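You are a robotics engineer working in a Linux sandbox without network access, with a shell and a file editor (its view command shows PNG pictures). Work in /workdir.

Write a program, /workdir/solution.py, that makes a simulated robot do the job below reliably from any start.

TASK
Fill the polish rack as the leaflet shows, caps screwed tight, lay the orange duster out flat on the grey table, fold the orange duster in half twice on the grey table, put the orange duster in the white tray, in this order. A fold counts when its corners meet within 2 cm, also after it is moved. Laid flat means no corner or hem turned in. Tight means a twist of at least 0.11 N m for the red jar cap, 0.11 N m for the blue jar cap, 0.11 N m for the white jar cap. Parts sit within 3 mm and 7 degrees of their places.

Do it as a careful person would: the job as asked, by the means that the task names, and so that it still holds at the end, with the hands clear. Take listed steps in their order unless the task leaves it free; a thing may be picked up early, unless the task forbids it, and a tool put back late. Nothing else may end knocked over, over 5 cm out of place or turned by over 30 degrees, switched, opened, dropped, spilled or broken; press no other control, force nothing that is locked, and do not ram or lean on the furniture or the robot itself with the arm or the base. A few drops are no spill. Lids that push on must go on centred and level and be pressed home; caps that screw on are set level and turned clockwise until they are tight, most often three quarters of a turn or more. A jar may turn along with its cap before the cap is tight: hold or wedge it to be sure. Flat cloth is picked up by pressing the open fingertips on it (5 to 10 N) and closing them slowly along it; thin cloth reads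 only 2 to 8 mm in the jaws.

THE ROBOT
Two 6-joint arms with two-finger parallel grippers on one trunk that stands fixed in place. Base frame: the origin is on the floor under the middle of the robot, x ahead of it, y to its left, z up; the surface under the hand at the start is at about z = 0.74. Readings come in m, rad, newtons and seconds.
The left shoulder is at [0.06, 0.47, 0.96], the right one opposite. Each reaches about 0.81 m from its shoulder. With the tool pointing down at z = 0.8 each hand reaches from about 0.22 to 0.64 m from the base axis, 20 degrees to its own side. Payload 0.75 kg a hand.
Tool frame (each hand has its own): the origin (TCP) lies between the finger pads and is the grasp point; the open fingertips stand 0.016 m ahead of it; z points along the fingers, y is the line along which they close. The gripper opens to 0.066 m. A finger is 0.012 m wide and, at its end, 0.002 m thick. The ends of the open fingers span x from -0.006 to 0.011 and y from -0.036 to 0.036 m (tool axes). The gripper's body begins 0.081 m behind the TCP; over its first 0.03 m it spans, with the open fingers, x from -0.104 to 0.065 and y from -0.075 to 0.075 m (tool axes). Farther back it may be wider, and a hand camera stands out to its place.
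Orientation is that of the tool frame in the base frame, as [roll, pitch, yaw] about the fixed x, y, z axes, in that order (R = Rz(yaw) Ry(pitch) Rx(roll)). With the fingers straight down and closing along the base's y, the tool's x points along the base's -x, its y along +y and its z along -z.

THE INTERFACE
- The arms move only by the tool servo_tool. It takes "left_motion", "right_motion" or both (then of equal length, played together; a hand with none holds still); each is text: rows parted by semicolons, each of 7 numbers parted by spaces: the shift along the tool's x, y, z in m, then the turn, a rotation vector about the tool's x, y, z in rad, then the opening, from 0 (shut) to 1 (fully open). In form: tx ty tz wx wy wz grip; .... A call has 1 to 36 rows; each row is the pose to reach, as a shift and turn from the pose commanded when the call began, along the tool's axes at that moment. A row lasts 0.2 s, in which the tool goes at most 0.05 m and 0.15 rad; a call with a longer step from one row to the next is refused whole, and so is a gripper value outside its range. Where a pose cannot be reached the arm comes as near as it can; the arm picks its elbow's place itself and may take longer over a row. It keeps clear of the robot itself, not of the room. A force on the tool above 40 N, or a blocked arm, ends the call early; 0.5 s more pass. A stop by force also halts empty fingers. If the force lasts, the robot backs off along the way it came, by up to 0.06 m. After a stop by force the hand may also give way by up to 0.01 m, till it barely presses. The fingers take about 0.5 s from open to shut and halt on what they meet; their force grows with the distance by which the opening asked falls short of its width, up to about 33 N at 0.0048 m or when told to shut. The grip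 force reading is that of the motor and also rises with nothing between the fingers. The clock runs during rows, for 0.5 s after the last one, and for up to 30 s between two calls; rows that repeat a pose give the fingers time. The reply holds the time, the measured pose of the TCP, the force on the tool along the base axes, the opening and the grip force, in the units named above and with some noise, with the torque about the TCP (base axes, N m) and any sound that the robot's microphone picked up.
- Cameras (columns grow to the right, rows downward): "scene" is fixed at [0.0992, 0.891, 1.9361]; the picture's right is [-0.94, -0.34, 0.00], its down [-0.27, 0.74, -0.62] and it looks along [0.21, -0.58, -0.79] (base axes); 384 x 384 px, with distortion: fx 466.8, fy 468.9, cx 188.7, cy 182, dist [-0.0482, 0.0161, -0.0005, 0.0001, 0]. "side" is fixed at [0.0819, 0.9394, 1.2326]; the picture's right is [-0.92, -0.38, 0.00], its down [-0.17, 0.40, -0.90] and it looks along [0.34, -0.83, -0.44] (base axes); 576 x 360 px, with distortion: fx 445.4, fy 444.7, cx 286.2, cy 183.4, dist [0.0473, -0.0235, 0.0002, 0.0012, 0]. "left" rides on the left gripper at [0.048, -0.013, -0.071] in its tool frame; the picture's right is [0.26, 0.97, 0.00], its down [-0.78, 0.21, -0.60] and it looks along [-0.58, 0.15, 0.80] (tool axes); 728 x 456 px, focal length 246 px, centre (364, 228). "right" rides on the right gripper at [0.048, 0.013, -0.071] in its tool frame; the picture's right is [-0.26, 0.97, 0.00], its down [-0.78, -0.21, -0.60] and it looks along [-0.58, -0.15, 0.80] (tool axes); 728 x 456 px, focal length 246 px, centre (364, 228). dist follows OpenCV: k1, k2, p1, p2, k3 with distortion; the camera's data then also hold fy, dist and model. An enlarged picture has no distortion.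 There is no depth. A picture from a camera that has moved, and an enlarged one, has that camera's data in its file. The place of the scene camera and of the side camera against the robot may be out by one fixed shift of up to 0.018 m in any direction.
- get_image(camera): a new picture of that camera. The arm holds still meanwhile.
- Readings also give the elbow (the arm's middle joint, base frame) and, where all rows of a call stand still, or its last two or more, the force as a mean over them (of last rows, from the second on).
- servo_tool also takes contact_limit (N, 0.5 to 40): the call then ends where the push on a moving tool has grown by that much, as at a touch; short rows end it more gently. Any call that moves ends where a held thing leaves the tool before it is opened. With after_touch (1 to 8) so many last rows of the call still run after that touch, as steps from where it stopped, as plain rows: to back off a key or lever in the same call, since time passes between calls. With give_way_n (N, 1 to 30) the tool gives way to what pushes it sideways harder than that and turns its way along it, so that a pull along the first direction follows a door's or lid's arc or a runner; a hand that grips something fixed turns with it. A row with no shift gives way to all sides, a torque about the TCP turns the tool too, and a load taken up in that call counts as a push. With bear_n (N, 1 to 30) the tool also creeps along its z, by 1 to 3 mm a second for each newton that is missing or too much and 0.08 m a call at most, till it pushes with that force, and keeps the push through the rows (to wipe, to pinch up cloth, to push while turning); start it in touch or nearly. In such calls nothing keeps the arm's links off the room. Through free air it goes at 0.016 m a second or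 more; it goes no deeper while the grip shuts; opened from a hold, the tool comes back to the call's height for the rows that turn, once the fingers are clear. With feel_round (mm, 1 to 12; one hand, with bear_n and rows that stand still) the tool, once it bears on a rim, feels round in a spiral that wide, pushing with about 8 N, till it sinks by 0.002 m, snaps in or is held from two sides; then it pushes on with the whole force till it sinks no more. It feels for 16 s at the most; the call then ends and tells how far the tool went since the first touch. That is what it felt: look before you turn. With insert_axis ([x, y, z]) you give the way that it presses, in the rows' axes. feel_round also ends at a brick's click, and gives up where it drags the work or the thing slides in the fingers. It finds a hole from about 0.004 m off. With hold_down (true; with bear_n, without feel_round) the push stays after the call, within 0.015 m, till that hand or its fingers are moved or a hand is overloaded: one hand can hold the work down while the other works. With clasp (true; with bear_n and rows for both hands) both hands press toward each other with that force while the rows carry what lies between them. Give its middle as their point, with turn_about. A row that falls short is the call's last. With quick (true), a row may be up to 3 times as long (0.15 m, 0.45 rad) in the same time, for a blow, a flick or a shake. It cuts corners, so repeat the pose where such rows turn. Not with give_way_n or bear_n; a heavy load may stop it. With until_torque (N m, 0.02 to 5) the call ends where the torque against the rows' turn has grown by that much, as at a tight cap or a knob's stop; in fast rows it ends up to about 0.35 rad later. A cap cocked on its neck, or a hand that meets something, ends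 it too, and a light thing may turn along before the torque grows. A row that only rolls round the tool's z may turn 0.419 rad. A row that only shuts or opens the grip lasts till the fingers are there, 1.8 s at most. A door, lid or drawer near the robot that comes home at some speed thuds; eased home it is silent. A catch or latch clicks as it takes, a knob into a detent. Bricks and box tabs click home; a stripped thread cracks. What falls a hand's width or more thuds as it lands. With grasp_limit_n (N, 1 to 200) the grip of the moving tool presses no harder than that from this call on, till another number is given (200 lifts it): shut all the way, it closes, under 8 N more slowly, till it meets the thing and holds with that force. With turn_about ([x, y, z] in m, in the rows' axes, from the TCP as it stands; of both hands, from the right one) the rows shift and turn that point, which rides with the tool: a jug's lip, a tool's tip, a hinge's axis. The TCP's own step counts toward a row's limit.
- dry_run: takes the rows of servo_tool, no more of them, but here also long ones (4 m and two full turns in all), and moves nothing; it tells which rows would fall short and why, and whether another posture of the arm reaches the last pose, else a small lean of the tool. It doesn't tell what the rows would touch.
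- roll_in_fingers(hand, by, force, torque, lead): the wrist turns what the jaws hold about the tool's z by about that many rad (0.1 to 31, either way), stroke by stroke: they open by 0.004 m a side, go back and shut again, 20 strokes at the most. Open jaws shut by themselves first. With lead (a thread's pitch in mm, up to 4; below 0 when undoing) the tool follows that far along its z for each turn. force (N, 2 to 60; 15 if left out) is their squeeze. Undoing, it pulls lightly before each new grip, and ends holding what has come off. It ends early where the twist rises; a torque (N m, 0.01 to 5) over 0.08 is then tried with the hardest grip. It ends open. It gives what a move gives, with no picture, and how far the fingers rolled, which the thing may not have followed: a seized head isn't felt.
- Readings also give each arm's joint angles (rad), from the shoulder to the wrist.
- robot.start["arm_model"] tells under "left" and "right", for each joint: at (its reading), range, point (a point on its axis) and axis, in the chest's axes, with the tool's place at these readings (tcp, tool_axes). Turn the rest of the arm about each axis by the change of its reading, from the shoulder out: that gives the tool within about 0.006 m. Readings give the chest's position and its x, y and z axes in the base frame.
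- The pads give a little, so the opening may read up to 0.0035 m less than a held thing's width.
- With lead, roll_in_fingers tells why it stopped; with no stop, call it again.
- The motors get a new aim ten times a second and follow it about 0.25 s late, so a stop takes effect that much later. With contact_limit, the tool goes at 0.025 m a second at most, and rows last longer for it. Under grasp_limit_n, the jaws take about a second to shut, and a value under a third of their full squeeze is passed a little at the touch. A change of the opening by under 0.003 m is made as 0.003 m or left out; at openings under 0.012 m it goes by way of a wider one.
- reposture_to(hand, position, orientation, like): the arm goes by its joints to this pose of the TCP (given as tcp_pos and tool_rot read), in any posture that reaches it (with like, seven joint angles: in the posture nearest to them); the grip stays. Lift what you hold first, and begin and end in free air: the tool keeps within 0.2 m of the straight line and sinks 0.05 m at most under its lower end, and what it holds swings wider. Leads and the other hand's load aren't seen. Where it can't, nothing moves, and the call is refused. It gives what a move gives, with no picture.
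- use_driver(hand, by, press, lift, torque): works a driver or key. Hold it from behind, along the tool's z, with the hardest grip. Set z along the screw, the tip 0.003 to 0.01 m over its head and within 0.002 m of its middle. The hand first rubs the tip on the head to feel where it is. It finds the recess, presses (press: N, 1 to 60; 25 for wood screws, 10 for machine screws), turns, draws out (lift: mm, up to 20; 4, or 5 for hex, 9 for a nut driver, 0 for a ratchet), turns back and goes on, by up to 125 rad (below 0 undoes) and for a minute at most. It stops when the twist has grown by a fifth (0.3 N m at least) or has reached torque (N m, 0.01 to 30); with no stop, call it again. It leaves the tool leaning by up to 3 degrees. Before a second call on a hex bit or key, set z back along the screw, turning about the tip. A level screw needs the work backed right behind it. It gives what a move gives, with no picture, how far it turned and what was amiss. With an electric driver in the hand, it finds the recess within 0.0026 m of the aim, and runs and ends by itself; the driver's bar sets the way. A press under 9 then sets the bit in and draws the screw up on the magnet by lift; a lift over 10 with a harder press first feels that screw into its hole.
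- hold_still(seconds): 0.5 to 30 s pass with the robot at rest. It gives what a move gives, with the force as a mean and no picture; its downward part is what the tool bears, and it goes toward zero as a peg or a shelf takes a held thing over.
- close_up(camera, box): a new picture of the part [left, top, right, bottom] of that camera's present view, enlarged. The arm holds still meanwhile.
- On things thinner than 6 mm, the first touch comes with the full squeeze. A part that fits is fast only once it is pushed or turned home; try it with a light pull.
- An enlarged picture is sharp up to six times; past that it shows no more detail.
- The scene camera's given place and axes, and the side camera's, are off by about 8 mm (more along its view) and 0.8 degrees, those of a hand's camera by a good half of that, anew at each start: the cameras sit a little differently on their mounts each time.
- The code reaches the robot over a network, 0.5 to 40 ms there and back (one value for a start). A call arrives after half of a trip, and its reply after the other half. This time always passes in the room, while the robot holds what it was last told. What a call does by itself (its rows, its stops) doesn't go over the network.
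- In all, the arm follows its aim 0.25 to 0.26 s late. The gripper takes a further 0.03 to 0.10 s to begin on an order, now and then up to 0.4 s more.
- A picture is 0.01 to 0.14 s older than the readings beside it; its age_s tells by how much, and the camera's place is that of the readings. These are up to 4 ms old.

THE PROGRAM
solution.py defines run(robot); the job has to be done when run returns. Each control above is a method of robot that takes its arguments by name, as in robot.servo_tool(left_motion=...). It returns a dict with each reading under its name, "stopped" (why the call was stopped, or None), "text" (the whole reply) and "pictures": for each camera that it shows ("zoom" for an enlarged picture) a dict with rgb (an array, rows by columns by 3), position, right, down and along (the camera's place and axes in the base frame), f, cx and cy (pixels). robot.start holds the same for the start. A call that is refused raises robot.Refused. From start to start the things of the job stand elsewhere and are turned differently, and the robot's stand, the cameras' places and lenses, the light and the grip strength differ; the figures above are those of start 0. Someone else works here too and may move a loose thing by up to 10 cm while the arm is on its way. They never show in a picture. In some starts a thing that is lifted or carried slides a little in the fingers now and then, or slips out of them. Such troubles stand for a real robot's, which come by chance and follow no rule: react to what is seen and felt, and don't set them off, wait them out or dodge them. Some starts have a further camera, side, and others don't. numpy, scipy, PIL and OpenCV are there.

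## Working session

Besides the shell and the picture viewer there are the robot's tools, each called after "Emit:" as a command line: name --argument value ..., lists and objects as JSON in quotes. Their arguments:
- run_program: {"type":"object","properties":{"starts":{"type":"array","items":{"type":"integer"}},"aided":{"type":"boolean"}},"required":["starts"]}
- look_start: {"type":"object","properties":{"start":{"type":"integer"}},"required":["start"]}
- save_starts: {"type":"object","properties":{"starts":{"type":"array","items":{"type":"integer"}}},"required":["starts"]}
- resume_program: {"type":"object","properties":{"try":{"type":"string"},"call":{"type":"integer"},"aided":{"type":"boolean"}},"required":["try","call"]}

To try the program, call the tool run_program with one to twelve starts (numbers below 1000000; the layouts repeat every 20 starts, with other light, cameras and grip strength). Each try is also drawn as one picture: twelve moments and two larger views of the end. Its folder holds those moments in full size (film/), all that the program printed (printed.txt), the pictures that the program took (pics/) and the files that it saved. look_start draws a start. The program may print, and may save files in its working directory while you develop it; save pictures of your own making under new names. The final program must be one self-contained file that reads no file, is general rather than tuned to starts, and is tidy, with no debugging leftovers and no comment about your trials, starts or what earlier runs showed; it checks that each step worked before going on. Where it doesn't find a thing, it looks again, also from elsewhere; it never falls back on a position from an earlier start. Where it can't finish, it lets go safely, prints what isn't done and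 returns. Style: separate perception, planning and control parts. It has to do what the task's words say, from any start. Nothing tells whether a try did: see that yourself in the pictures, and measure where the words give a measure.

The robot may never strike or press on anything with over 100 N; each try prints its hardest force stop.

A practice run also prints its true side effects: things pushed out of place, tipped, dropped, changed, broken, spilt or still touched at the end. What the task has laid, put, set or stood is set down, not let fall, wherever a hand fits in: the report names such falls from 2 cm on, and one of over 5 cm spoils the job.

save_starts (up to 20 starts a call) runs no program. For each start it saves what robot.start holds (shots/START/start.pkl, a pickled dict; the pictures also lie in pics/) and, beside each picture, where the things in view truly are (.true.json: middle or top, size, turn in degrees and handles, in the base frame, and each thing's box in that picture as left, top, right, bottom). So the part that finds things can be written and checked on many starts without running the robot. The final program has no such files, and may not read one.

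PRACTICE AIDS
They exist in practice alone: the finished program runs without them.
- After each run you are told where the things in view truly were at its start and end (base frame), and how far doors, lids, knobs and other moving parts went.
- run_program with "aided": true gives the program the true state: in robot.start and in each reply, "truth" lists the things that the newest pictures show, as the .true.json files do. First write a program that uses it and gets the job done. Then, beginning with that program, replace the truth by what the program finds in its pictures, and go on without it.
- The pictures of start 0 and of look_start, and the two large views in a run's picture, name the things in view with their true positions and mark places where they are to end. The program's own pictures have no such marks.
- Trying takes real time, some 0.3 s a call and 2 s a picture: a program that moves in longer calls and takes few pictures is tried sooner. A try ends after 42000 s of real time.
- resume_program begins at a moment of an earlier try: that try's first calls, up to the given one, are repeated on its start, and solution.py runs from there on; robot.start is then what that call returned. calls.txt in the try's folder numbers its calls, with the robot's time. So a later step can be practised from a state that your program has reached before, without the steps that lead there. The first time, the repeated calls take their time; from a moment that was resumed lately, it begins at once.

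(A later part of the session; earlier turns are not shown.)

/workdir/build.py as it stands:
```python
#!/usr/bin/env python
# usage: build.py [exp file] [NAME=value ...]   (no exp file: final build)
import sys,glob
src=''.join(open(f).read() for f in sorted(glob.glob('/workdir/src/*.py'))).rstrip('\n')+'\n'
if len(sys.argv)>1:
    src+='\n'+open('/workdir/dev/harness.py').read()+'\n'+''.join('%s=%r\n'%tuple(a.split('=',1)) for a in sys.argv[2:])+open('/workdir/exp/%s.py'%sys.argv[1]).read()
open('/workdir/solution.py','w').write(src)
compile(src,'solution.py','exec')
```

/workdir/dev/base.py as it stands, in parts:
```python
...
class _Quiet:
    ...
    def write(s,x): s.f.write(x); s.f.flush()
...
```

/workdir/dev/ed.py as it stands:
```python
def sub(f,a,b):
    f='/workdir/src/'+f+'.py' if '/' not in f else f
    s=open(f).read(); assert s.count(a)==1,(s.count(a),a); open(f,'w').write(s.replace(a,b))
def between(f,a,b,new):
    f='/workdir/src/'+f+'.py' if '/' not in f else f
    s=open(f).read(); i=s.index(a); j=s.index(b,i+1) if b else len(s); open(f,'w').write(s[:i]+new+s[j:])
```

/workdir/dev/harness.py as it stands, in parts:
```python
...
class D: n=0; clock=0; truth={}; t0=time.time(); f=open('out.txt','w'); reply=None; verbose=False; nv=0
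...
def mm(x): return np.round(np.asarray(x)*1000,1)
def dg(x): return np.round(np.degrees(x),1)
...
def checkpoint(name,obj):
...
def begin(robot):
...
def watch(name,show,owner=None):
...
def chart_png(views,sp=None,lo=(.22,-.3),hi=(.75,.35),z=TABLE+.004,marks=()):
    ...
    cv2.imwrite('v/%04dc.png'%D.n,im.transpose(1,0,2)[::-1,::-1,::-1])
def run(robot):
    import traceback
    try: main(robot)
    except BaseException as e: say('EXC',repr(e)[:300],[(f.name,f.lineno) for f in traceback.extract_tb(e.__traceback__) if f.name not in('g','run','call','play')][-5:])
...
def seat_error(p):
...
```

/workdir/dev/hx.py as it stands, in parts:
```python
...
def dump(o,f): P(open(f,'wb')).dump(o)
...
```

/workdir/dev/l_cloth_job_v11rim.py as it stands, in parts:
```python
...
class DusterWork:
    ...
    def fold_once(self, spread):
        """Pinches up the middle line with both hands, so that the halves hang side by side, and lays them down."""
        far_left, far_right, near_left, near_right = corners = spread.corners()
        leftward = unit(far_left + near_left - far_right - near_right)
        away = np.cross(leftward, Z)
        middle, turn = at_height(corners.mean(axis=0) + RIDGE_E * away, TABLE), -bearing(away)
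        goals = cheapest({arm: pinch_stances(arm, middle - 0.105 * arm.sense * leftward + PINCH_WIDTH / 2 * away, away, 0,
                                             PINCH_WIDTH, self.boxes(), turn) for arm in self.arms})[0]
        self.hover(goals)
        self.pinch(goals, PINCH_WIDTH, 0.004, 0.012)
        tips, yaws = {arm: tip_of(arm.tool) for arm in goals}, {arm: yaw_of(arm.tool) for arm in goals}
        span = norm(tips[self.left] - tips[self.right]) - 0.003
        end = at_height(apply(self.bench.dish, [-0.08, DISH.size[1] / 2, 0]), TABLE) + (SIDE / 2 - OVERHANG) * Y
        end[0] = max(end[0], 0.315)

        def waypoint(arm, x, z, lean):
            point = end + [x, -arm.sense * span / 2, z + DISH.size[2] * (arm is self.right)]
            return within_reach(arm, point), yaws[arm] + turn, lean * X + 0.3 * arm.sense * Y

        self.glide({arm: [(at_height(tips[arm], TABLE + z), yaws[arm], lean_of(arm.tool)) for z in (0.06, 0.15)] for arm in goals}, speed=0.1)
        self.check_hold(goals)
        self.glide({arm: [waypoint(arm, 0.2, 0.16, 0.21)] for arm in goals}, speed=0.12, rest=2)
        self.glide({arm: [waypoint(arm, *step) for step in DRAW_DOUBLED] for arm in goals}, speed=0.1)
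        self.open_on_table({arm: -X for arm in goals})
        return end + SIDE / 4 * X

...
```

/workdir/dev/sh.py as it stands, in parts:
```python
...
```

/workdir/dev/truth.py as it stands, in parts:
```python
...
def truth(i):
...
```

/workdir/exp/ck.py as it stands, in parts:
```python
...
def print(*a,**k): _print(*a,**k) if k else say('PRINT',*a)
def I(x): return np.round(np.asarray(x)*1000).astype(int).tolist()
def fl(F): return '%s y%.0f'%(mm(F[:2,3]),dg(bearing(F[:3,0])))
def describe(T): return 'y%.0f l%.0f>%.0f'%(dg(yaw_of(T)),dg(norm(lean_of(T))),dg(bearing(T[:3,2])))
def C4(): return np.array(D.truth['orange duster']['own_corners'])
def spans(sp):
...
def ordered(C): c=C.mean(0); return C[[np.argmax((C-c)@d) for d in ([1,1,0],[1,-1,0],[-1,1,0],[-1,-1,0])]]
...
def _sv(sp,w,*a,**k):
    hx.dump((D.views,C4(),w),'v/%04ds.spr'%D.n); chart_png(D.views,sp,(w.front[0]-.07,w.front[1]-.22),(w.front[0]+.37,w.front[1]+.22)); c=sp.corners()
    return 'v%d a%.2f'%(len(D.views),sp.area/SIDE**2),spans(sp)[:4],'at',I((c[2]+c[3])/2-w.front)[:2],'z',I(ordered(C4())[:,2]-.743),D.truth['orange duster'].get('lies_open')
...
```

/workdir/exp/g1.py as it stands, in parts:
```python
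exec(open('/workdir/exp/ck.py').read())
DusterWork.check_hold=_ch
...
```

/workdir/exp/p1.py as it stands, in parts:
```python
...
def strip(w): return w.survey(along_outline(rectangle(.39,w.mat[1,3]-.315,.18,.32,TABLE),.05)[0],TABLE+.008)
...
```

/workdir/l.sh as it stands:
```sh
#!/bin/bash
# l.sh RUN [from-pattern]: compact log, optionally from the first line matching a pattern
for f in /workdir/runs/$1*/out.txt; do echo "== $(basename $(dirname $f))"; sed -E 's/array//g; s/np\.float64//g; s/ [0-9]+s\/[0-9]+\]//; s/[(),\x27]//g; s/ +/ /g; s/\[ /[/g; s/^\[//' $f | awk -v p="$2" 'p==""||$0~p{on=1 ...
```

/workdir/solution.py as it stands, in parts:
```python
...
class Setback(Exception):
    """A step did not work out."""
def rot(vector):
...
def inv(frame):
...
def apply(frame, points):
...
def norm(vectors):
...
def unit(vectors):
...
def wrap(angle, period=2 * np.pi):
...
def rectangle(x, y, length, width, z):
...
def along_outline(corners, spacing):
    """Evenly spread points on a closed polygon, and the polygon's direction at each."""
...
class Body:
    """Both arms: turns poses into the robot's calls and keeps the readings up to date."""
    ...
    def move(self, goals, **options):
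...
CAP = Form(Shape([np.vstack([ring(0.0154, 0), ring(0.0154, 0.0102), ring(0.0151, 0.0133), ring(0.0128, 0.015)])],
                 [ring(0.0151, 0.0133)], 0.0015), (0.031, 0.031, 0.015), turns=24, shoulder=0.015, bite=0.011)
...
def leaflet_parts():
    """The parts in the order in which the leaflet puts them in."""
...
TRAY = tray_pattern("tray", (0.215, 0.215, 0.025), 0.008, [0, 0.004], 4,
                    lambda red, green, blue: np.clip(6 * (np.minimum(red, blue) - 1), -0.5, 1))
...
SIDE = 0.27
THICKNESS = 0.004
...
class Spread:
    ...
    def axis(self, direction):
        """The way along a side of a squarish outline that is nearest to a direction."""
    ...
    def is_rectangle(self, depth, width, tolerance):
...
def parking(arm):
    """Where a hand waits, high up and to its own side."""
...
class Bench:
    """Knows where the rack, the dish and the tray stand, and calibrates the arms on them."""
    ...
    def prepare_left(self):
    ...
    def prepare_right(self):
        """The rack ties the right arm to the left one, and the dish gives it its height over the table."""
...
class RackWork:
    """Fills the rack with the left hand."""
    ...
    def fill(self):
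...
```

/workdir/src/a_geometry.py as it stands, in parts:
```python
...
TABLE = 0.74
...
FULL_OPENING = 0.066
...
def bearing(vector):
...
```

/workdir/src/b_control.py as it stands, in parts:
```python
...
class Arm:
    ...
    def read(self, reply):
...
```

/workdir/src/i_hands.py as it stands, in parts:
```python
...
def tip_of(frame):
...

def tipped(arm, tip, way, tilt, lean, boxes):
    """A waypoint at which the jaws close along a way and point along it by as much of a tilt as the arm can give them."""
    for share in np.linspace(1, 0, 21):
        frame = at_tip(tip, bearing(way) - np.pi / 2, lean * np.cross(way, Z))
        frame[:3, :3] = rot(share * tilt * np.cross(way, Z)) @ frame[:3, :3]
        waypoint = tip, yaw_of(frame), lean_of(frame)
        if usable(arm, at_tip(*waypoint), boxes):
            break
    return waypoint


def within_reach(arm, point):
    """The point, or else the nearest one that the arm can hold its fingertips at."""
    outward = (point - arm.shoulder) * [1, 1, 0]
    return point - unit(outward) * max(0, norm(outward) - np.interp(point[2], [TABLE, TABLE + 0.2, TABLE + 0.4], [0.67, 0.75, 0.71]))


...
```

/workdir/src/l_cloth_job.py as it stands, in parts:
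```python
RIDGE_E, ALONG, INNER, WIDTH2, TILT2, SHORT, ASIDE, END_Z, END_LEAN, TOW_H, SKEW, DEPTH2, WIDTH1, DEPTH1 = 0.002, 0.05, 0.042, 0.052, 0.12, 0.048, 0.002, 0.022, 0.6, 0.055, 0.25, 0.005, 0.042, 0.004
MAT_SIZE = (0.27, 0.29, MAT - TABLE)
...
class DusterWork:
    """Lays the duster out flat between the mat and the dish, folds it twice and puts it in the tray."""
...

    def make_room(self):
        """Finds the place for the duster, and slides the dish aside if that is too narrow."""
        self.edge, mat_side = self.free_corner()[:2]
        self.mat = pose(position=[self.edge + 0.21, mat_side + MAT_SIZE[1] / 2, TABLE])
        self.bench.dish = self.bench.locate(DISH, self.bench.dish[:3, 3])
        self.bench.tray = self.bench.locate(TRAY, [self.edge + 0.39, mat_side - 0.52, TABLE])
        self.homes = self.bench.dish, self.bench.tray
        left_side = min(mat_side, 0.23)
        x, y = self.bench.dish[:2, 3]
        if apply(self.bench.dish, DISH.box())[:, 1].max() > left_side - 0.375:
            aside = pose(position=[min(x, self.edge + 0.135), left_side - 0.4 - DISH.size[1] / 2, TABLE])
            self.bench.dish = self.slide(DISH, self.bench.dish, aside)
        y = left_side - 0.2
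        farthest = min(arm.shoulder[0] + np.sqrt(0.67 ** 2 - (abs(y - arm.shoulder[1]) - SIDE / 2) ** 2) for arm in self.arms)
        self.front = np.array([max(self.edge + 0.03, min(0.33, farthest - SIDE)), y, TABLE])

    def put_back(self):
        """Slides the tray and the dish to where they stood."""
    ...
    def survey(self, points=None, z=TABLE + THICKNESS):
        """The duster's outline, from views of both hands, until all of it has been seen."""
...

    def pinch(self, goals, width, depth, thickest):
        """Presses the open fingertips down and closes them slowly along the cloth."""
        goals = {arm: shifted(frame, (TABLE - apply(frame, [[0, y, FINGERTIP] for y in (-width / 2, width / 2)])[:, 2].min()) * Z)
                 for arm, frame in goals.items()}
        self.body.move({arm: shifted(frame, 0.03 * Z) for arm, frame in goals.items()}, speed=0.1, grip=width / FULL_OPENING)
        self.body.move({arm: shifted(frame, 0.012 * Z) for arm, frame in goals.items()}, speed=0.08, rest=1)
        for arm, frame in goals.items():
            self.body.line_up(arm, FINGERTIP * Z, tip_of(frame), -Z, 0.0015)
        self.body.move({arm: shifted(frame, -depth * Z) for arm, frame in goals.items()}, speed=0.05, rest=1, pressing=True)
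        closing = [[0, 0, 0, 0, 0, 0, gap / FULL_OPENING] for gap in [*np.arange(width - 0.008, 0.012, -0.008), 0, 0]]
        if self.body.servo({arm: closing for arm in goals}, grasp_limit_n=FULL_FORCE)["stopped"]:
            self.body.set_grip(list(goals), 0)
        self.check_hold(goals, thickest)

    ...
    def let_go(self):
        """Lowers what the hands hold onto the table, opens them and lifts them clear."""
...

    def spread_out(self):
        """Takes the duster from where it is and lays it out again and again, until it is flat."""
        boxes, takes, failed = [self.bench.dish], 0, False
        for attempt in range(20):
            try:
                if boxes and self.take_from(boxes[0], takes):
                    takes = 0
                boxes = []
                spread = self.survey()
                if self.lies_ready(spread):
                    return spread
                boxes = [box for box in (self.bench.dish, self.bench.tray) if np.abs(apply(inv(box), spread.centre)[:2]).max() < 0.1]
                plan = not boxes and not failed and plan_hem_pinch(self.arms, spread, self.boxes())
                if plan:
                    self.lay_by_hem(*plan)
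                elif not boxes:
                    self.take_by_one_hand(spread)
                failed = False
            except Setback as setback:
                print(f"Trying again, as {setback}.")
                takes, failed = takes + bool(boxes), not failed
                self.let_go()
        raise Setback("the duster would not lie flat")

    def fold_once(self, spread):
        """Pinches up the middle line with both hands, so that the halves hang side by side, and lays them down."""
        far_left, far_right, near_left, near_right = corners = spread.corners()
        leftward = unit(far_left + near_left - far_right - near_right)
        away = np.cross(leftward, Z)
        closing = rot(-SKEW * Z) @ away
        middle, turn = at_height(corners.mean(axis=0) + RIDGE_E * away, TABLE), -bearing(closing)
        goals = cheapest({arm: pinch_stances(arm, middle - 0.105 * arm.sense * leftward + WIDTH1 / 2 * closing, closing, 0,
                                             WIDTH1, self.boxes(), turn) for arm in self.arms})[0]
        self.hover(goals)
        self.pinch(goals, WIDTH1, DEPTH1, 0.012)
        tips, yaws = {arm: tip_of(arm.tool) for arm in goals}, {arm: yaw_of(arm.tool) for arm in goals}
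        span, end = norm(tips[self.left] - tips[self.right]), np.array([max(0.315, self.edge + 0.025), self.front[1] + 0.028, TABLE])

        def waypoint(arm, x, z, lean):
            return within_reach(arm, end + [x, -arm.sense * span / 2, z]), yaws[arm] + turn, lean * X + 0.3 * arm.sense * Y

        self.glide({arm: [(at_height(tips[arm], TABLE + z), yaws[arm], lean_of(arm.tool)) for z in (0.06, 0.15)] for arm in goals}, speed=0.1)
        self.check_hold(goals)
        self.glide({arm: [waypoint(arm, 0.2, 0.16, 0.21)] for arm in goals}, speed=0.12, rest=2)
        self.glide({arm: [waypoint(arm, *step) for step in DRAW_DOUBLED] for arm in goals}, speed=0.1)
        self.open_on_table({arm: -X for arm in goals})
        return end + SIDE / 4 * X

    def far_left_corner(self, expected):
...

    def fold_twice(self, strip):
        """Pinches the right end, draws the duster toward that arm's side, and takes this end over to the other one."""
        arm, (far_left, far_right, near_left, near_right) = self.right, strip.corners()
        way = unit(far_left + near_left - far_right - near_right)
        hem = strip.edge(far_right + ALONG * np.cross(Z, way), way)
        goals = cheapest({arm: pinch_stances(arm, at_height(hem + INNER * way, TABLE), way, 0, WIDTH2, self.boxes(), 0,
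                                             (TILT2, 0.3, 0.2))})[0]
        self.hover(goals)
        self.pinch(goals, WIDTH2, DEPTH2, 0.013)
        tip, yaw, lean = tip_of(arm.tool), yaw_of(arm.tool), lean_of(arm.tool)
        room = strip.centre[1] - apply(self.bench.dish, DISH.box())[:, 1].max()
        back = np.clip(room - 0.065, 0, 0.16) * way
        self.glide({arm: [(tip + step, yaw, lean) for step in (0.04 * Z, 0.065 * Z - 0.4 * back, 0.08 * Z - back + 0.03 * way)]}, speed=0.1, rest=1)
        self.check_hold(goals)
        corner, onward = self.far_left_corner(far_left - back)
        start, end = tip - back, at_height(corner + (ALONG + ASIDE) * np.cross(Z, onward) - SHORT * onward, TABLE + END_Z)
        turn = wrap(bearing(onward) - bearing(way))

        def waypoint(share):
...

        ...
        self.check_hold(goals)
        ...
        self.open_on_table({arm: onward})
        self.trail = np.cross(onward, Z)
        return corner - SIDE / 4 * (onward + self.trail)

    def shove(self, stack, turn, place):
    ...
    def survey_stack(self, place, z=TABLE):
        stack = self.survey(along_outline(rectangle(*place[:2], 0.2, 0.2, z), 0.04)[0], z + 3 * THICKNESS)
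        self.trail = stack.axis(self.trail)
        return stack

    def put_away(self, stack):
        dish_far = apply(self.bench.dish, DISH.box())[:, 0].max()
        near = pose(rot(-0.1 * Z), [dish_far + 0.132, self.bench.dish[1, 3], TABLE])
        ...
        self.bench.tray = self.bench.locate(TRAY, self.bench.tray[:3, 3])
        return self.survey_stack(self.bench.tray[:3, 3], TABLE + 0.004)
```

```bash
cd /workdir && python - <<'E'
exec(open('dev/ed.py').read())
sub('src/l_cloth_job.py','def pinch(self, goals, width, depth, thickest):','def pinch(self, goals, width, depth, thickest, roll=0.0):')
sub('src/l_cloth_job.py','closing = [[0, 0, 0, 0, 0, 0, gap / FULL_OPENING] for gap in [*np.arange(width - 0.008, 0.012, -0.008), 0, 0]]',
'''gaps = [*np.arange(width - 0.008, 0.012, -0.008), 0, 0]
        closing = [[0, 0, 0, 0, 0, roll * min(1, (width - gap) / (width - 0.018)), gap / FULL_OPENING] for gap in gaps]''')
sub('src/l_cloth_job.py','self.pinch(goals, WIDTH1, DEPTH1, 0.012)','self.pinch(goals, WIDTH1, DEPTH1, 0.012, -SKEW)')
sub('src/l_cloth_job.py','RIDGE_E * away, TABLE), -bearing(closing)','RIDGE_E * away, TABLE), -bearing(away)')
E
./build.py d13 P=SKEW=.35,WIDTH1=.044,DEPTH1=.005,INNER=.044,WIDTH2=.054
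```

```text
(no output)
```

Emit:
resume_program --try "047_start432" --call 161 --aided true

```text
start 432: the program ran to its end; ended at 501 s after 43 calls; force stops 0; side effects: none; picture: runs/094_start432/film.png
truly, at the start (base frame, m): coarse compound jar middle [0.435, 0.298, 0.773], turned -90.0 degrees; fine compound jar middle [0.435, 0.236, 0.773], turned -90.0 degrees; finish compound jar middle [0.308, 0.334, 0.77], turned 165.0 degrees; rough sanding block middle [0.4, 0.143, 0.774], turned -90.0 degrees; smooth sanding block middle [0.317, 0.408, 0.768], turned -57.0 degrees; red jar cap middle [0.365, 0.236, 0.753], turned 90.0 degrees; blue jar cap middle [0.379, 0.411, 0.751], turned -79.0 degrees; white jar cap middle [0.365, 0.298, 0.753], turned 90.0 degrees; orange duster middle [0.384, -0.404, 0.764], its own corners [[0.398, -0.385, 0.747], [0.457, -0.465, 0.75], [0.434, -0.369, 0.789], [0.293, -0.292, 0.782]], 31% lying open; grey table top [0.598, -0.055, 0.74], turned -90.0 degrees; linen tray top [0.657, -0.419, 0.744], turned -97.0 degrees; hard rubber board middle [0.46, 0.255, 0.743], turned -90.0 degrees; beech polish rack middle [0.53, 0.255, 0.759], turned -90.0 degrees
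truly, at the end (base frame, m): coarse compound jar middle [0.435, 0.298, 0.773], turned -90.0 degrees; fine compound jar middle [0.435, 0.236, 0.773], turned -90.0 degrees; finish compound jar middle [0.308, 0.334, 0.77], turned 165.0 degrees; rough sanding block middle [0.4, 0.143, 0.774], turned -90.0 degrees; smooth sanding block middle [0.317, 0.408, 0.768], turned -57.0 degrees; red jar cap middle [0.365, 0.236, 0.753], turned 90.0 degrees; blue jar cap middle [0.379, 0.411, 0.751], turned -79.0 degrees; white jar cap middle [0.365, 0.298, 0.753], turned 90.0 degrees; orange duster middle [0.41, -0.161, 0.751], its own corners [[0.47, -0.1, 0.743], [0.468, -0.09, 0.748], [0.473, -0.088, 0.756], [0.468, -0.103, 0.762]], 27% lying open; grey table top [0.598, -0.055, 0.74], turned -90.0 degrees; linen tray top [0.657, -0.419, 0.744], turned -97.0 degrees; blue dish middle [0.411, -0.412, 0.755], turned -91.0 degrees; white tray middle [0.657, -0.419, 0.752], turned -97.0 degrees; polish leaflet middle [0.825, -0.055, 0.873], turned -90.0 degrees
```

```bash
cd /workdir && ./l.sh 094; python dev/sh.py 094 4 300
```

```text
== 094_start432
167 pinch [y-112 l17>-112 3.4 y68 l17>68 4.1]
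168 [8.8 5 15.7 7]
171 end [y-90 l28>-37 17 3.1 y91 l19>63 19 4.1]
173 fold_once FOLD1 top-bottom LR [[-2 10 5] [8 9 14]]
181 survey 
181 spans [127 133 273 266 303 295] a0.504
181 checkpoint f1 at call 181
186 pinch [y2 l7>92 8.8]
188 lifted 6.8 B [58 -1 -2] T [68 -10 2] a [-1 9 5]
191 far_left_corner [14 -7] 92.7
193 end [y3 l30>-86 24 5.8]
199 survey 
199 OFFS stack out [10 12 -3] side [-2 4 -2] z [0 5 13 19] MAX 19 16 top 0.771
199 survey_stack spans [137 131 142 124 188 188] a0.262 miss [1 -5] trail 0.0
199 checkpoint f2 at call 199
4 2066 300
```

View /workdir/view/m.png

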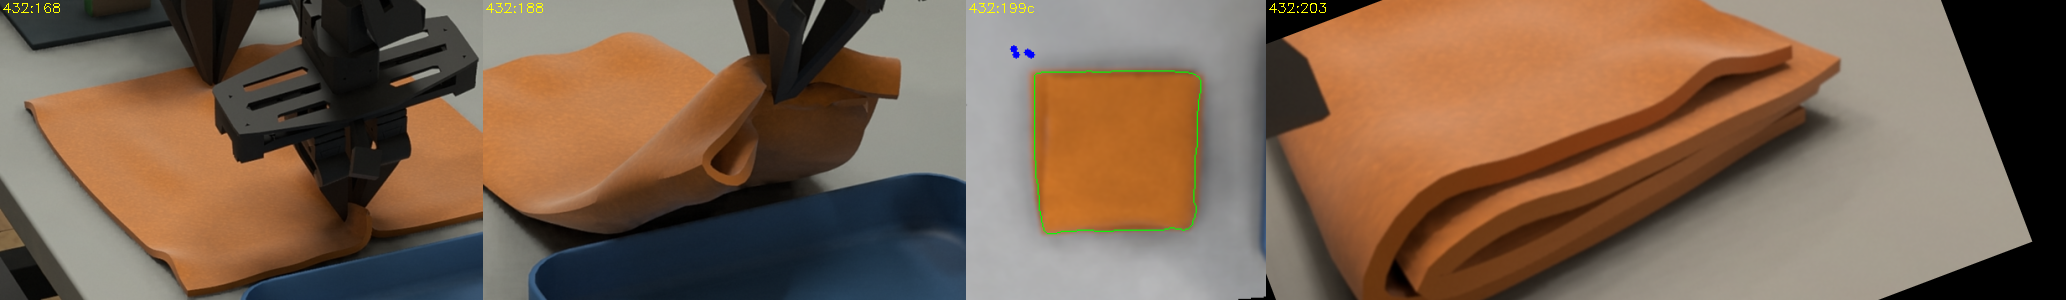

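```bash
cd /workdir && python - <<'E'
exec(open('dev/ed.py').read())
f='src/l_cloth_job.py'
sub(f,'0.002, 0.05, 0.042, 0.052, 0.12, 0.048, 0.002, 0.022, 0.6, 0.055, 0.25, 0.005, 0.042, 0.004','0.002, 0.05, 0.044, 0.054, 0.12, 0.048, 0.002, 0.022, 0.6, 0.055, 0.4, 0.005, 0.044, 0.005')
sub(f,'''        return end + SIDE / 4 * X
''','''        strip = self.survey(along_outline(rectangle(end[0] + SIDE / 4, end[1], 0.18, 0.3, TABLE), 0.05)[0], TABLE + 2 * THICKNESS)
        if not strip.is_rectangle(0.131, SIDE, 0.016):
            raise Setback("the first fold is not true")
        return strip
''')
sub(f,'''        return corner - SIDE / 4 * (onward + self.trail)
''','''        return self.survey_stack(corner - SIDE / 4 * (onward + self.trail))
''')
sub(f,'''        self.trail = stack.axis(self.trail)
        return stack
''','''        self.trail = stack.axis(self.trail)
        if not stack.is_rectangle(0.13, 0.13, 0.022):
            raise Setback("the folded duster is not square")
        return stack
''')
sub(f,'''        return self.survey_stack(self.bench.tray[:3, 3], TABLE + 0.004)''','''        stack = self.survey_stack(self.bench.tray[:3, 3], TABLE + 0.004)
        if np.abs(apply(inv(self.bench.tray), stack.outline)[:, :2]).max() > TRAY.size[0] / 2 - 0.003:
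            raise Setback("the duster is not within the tray's walls")

    def fold_and_put_away(self):
        """Does the three steps in their order, and begins anew with laying out whenever one of them goes wrong."""
        for _ in range(6):
            spread = self.spread_out()
            try:
                return self.put_away(self.fold_twice(self.fold_once(spread)))
            except Setback as setback:
                print(f"Laying the duster out again, as {setback}.")
                self.let_go()
        raise Setback("the duster would not stay folded")

    def finish(self):
        self.make_room()
        try:
            self.fold_and_put_away()
        finally:
            self.let_go()
            self.put_back()

''')
s=open('src/i_hands.py').read(); a=s.index('def tipped('); b=s.index('def within_reach'); open('dev/tipped.py','w').write(s[a:b]); open('src/i_hands.py','w').write(s[:a]+s[b:])
E
cat > src/m_run.py <<'E'

def run(robot):
    bench = Bench(Body(robot))
    rack_work, duster_done = None, False
    try:
        bench.prepare_left()
        rack_work = RackWork(bench)
        rack_work.fill()
        bench.prepare_right()
        DusterWork(bench).finish()
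        duster_done = True
    except Setback as setback:
        print(f"Stopping, as {setback}.")
    with contextlib.suppress(Setback):
        bench.body.move({arm: parking(arm) for arm in bench.body.arms}, grip=1)
    seated = [part.name for part in rack_work.seated] if rack_work else []
    undone = [f"the {part.name} is not in the rack" for part in leaflet_parts() if part.name not in seated]
    undone += [] if duster_done else ["the duster is not folded and put away"]
    print("Not done: " + "; ".join(undone) + "." if undone else "The rack is filled and the folded duster is in the tray.")
E
python - <<'E'
exec(open('/workdir/dev/ed.py').read())
sub('/workdir/dev/harness.py','def run(robot):\n','job=run\ndef run(robot):\n')
E
cat > exp/lg.py <<'E'
# compact logging of the whole job
exec(open('/workdir/exp/ck.py').read())
DusterWork.check_hold=_ch
for kv in globals().get('P','').split(','):
    if kv: globals()[kv.split('=')[0]]=float(kv.split('=')[1])
D.order=None; D.stage='spread'
def has_truth(): return 'orange duster' in D.truth
def label():
    C=C4(); o=np.argsort(-C[:,1]); L=sorted(o[:2],key=lambda i:C[i,2]); R=sorted(o[2:],key=lambda i:C[i,2]); return [L[0],L[1],R[1],R[0]]
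def offs():
    C=C4()[D.order]; d=C-C[0]; t=D.truth['orange duster']; r=unit((C.mean(0)-t['centre'])*[1,1,0]); out=rot(np.pi/4*Z)@r; side=rot(-np.pi/4*Z)@r
    return 'out',I(d@out)[1:],'side',I(d@side)[1:],'z',I(d[1:,2]),'MAX',I(norm((C[:,None]-C)[...,:2]).max())
_survey=DusterWork.survey
def _sv(sp,w,*a,**k):
    hx.dump((D.views,C4() if has_truth() else None,w,D.stage,D.order,a),'v/%04ds.spr'%D.n); c=sp.centre; h={'spread':.2,'f1':.16}.get(D.stage,.11)
    chart_png(D.views,sp,c[:2]-h,c[:2]+h,sp.outline[0,2]); r=(D.stage,'a%.3f'%(sp.area/SIDE**2),spans(sp))
    if not has_truth(): return r
    if D.stage=='spread': return r[:2]+(spans(sp)[:4],'z',I(ordered(C4())[:,2]-.743))
    if D.stage=='f1': D.order=label(); C=C4()[D.order]; return r+('L',I(C[1]-C[0]),'R',I(C[2]-C[3]))
    return r+offs()
def _pl(r,*a): return ''
def stage(name,tag,ck=None):
    f=getattr(DusterWork,name)
    def g(w,*a):
        D.stage=tag
        if ck: w.sp=a[0] if a else None; w.order=D.order; checkpoint('%s%d'%(ck,D.n),w)
        return f(w,*a)
    setattr(DusterWork,name,g)
_say=say
def say(*a):
    if not (a[0] in('plan_hem_pinch','fold_once','checkpoint') or a[-1] is None): _say(*a)
stage('spread_out','spread','sp'); stage('fold_once','f1','flat'); stage('fold_twice','f2','strip'); stage('put_away','shove','stack'); stage('tow','tow','staged')
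watch('pinch',lambda r,w,G,*a:[float(mm(x.opening)) for x in G],DusterWork)
watch('slide',lambda r,w,p,f,g:(p.name,I((g-f)[:2,3]),'miss',I((r-g)[:2,3])),DusterWork)
watch('far_left_corner',lambda r,w,e:(I(r[0]-e)[:2],round(dg(bearing(r[1]))),float(mm(w.right.opening))),DusterWork)
watch('make_room',lambda r,w:(I([w.edge,w.mat[1,3]-.145]),'front',I(w.front[:2]),'dish',fl(w.homes[0]),'tray',fl(w.homes[1])),DusterWork)
_oot=DusterWork.open_on_table
def _o(w,aw):
    if D.stage in('f2','tow'): say('end',[(describe(a.tool),I(tip_of(a.tool)[2]-TABLE),float(mm(a.opening))) for a in aw])
    _oot(w,aw)
DusterWork.open_on_table=_o
def seat_line(w,p):
    if not D.truth: return None
    if p.form is not CAP: e=seat_error(p); return p.name[:6],e[0],round(wrap(e[1],90)),e[2]
    t=D.truth[p.name.replace('cap','jar cap')]; j=D.truth[p.pocket+' compound jar']; return p.name[:5],mm(np.subtract(t['centre'],j['centre'])),t['tilt']
_put=RackWork.put_in
def _pi(w,p):
    checkpoint('part%d'%D.n,w); _put(w,p); D.seats=getattr(D,'seats',[])+[seat_line(w,p)]
    if p is w.parts[-1]: say('SEATS',D.seats)
RackWork.put_in=_pi
E
cat > exp/a1.py <<'E'
exec(open('/workdir/exp/lg.py').read())
def main(robot): begin(robot); job(robot)
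E
./build.py a1 && python -m pyflakes solution.py | head; python - <<'E'
import sys; sys.path.insert(0,'/workdir/dev')
G={'__name__':'x'}
import os; os.makedirs('/tmp/t',exist_ok=True); os.chdir('/tmp/t')
exec(compile(open('/workdir/solution.py').read(),'s','exec'),G); print('ok')
E
```

```text
ok
python3.13: No module named pyflakes
```

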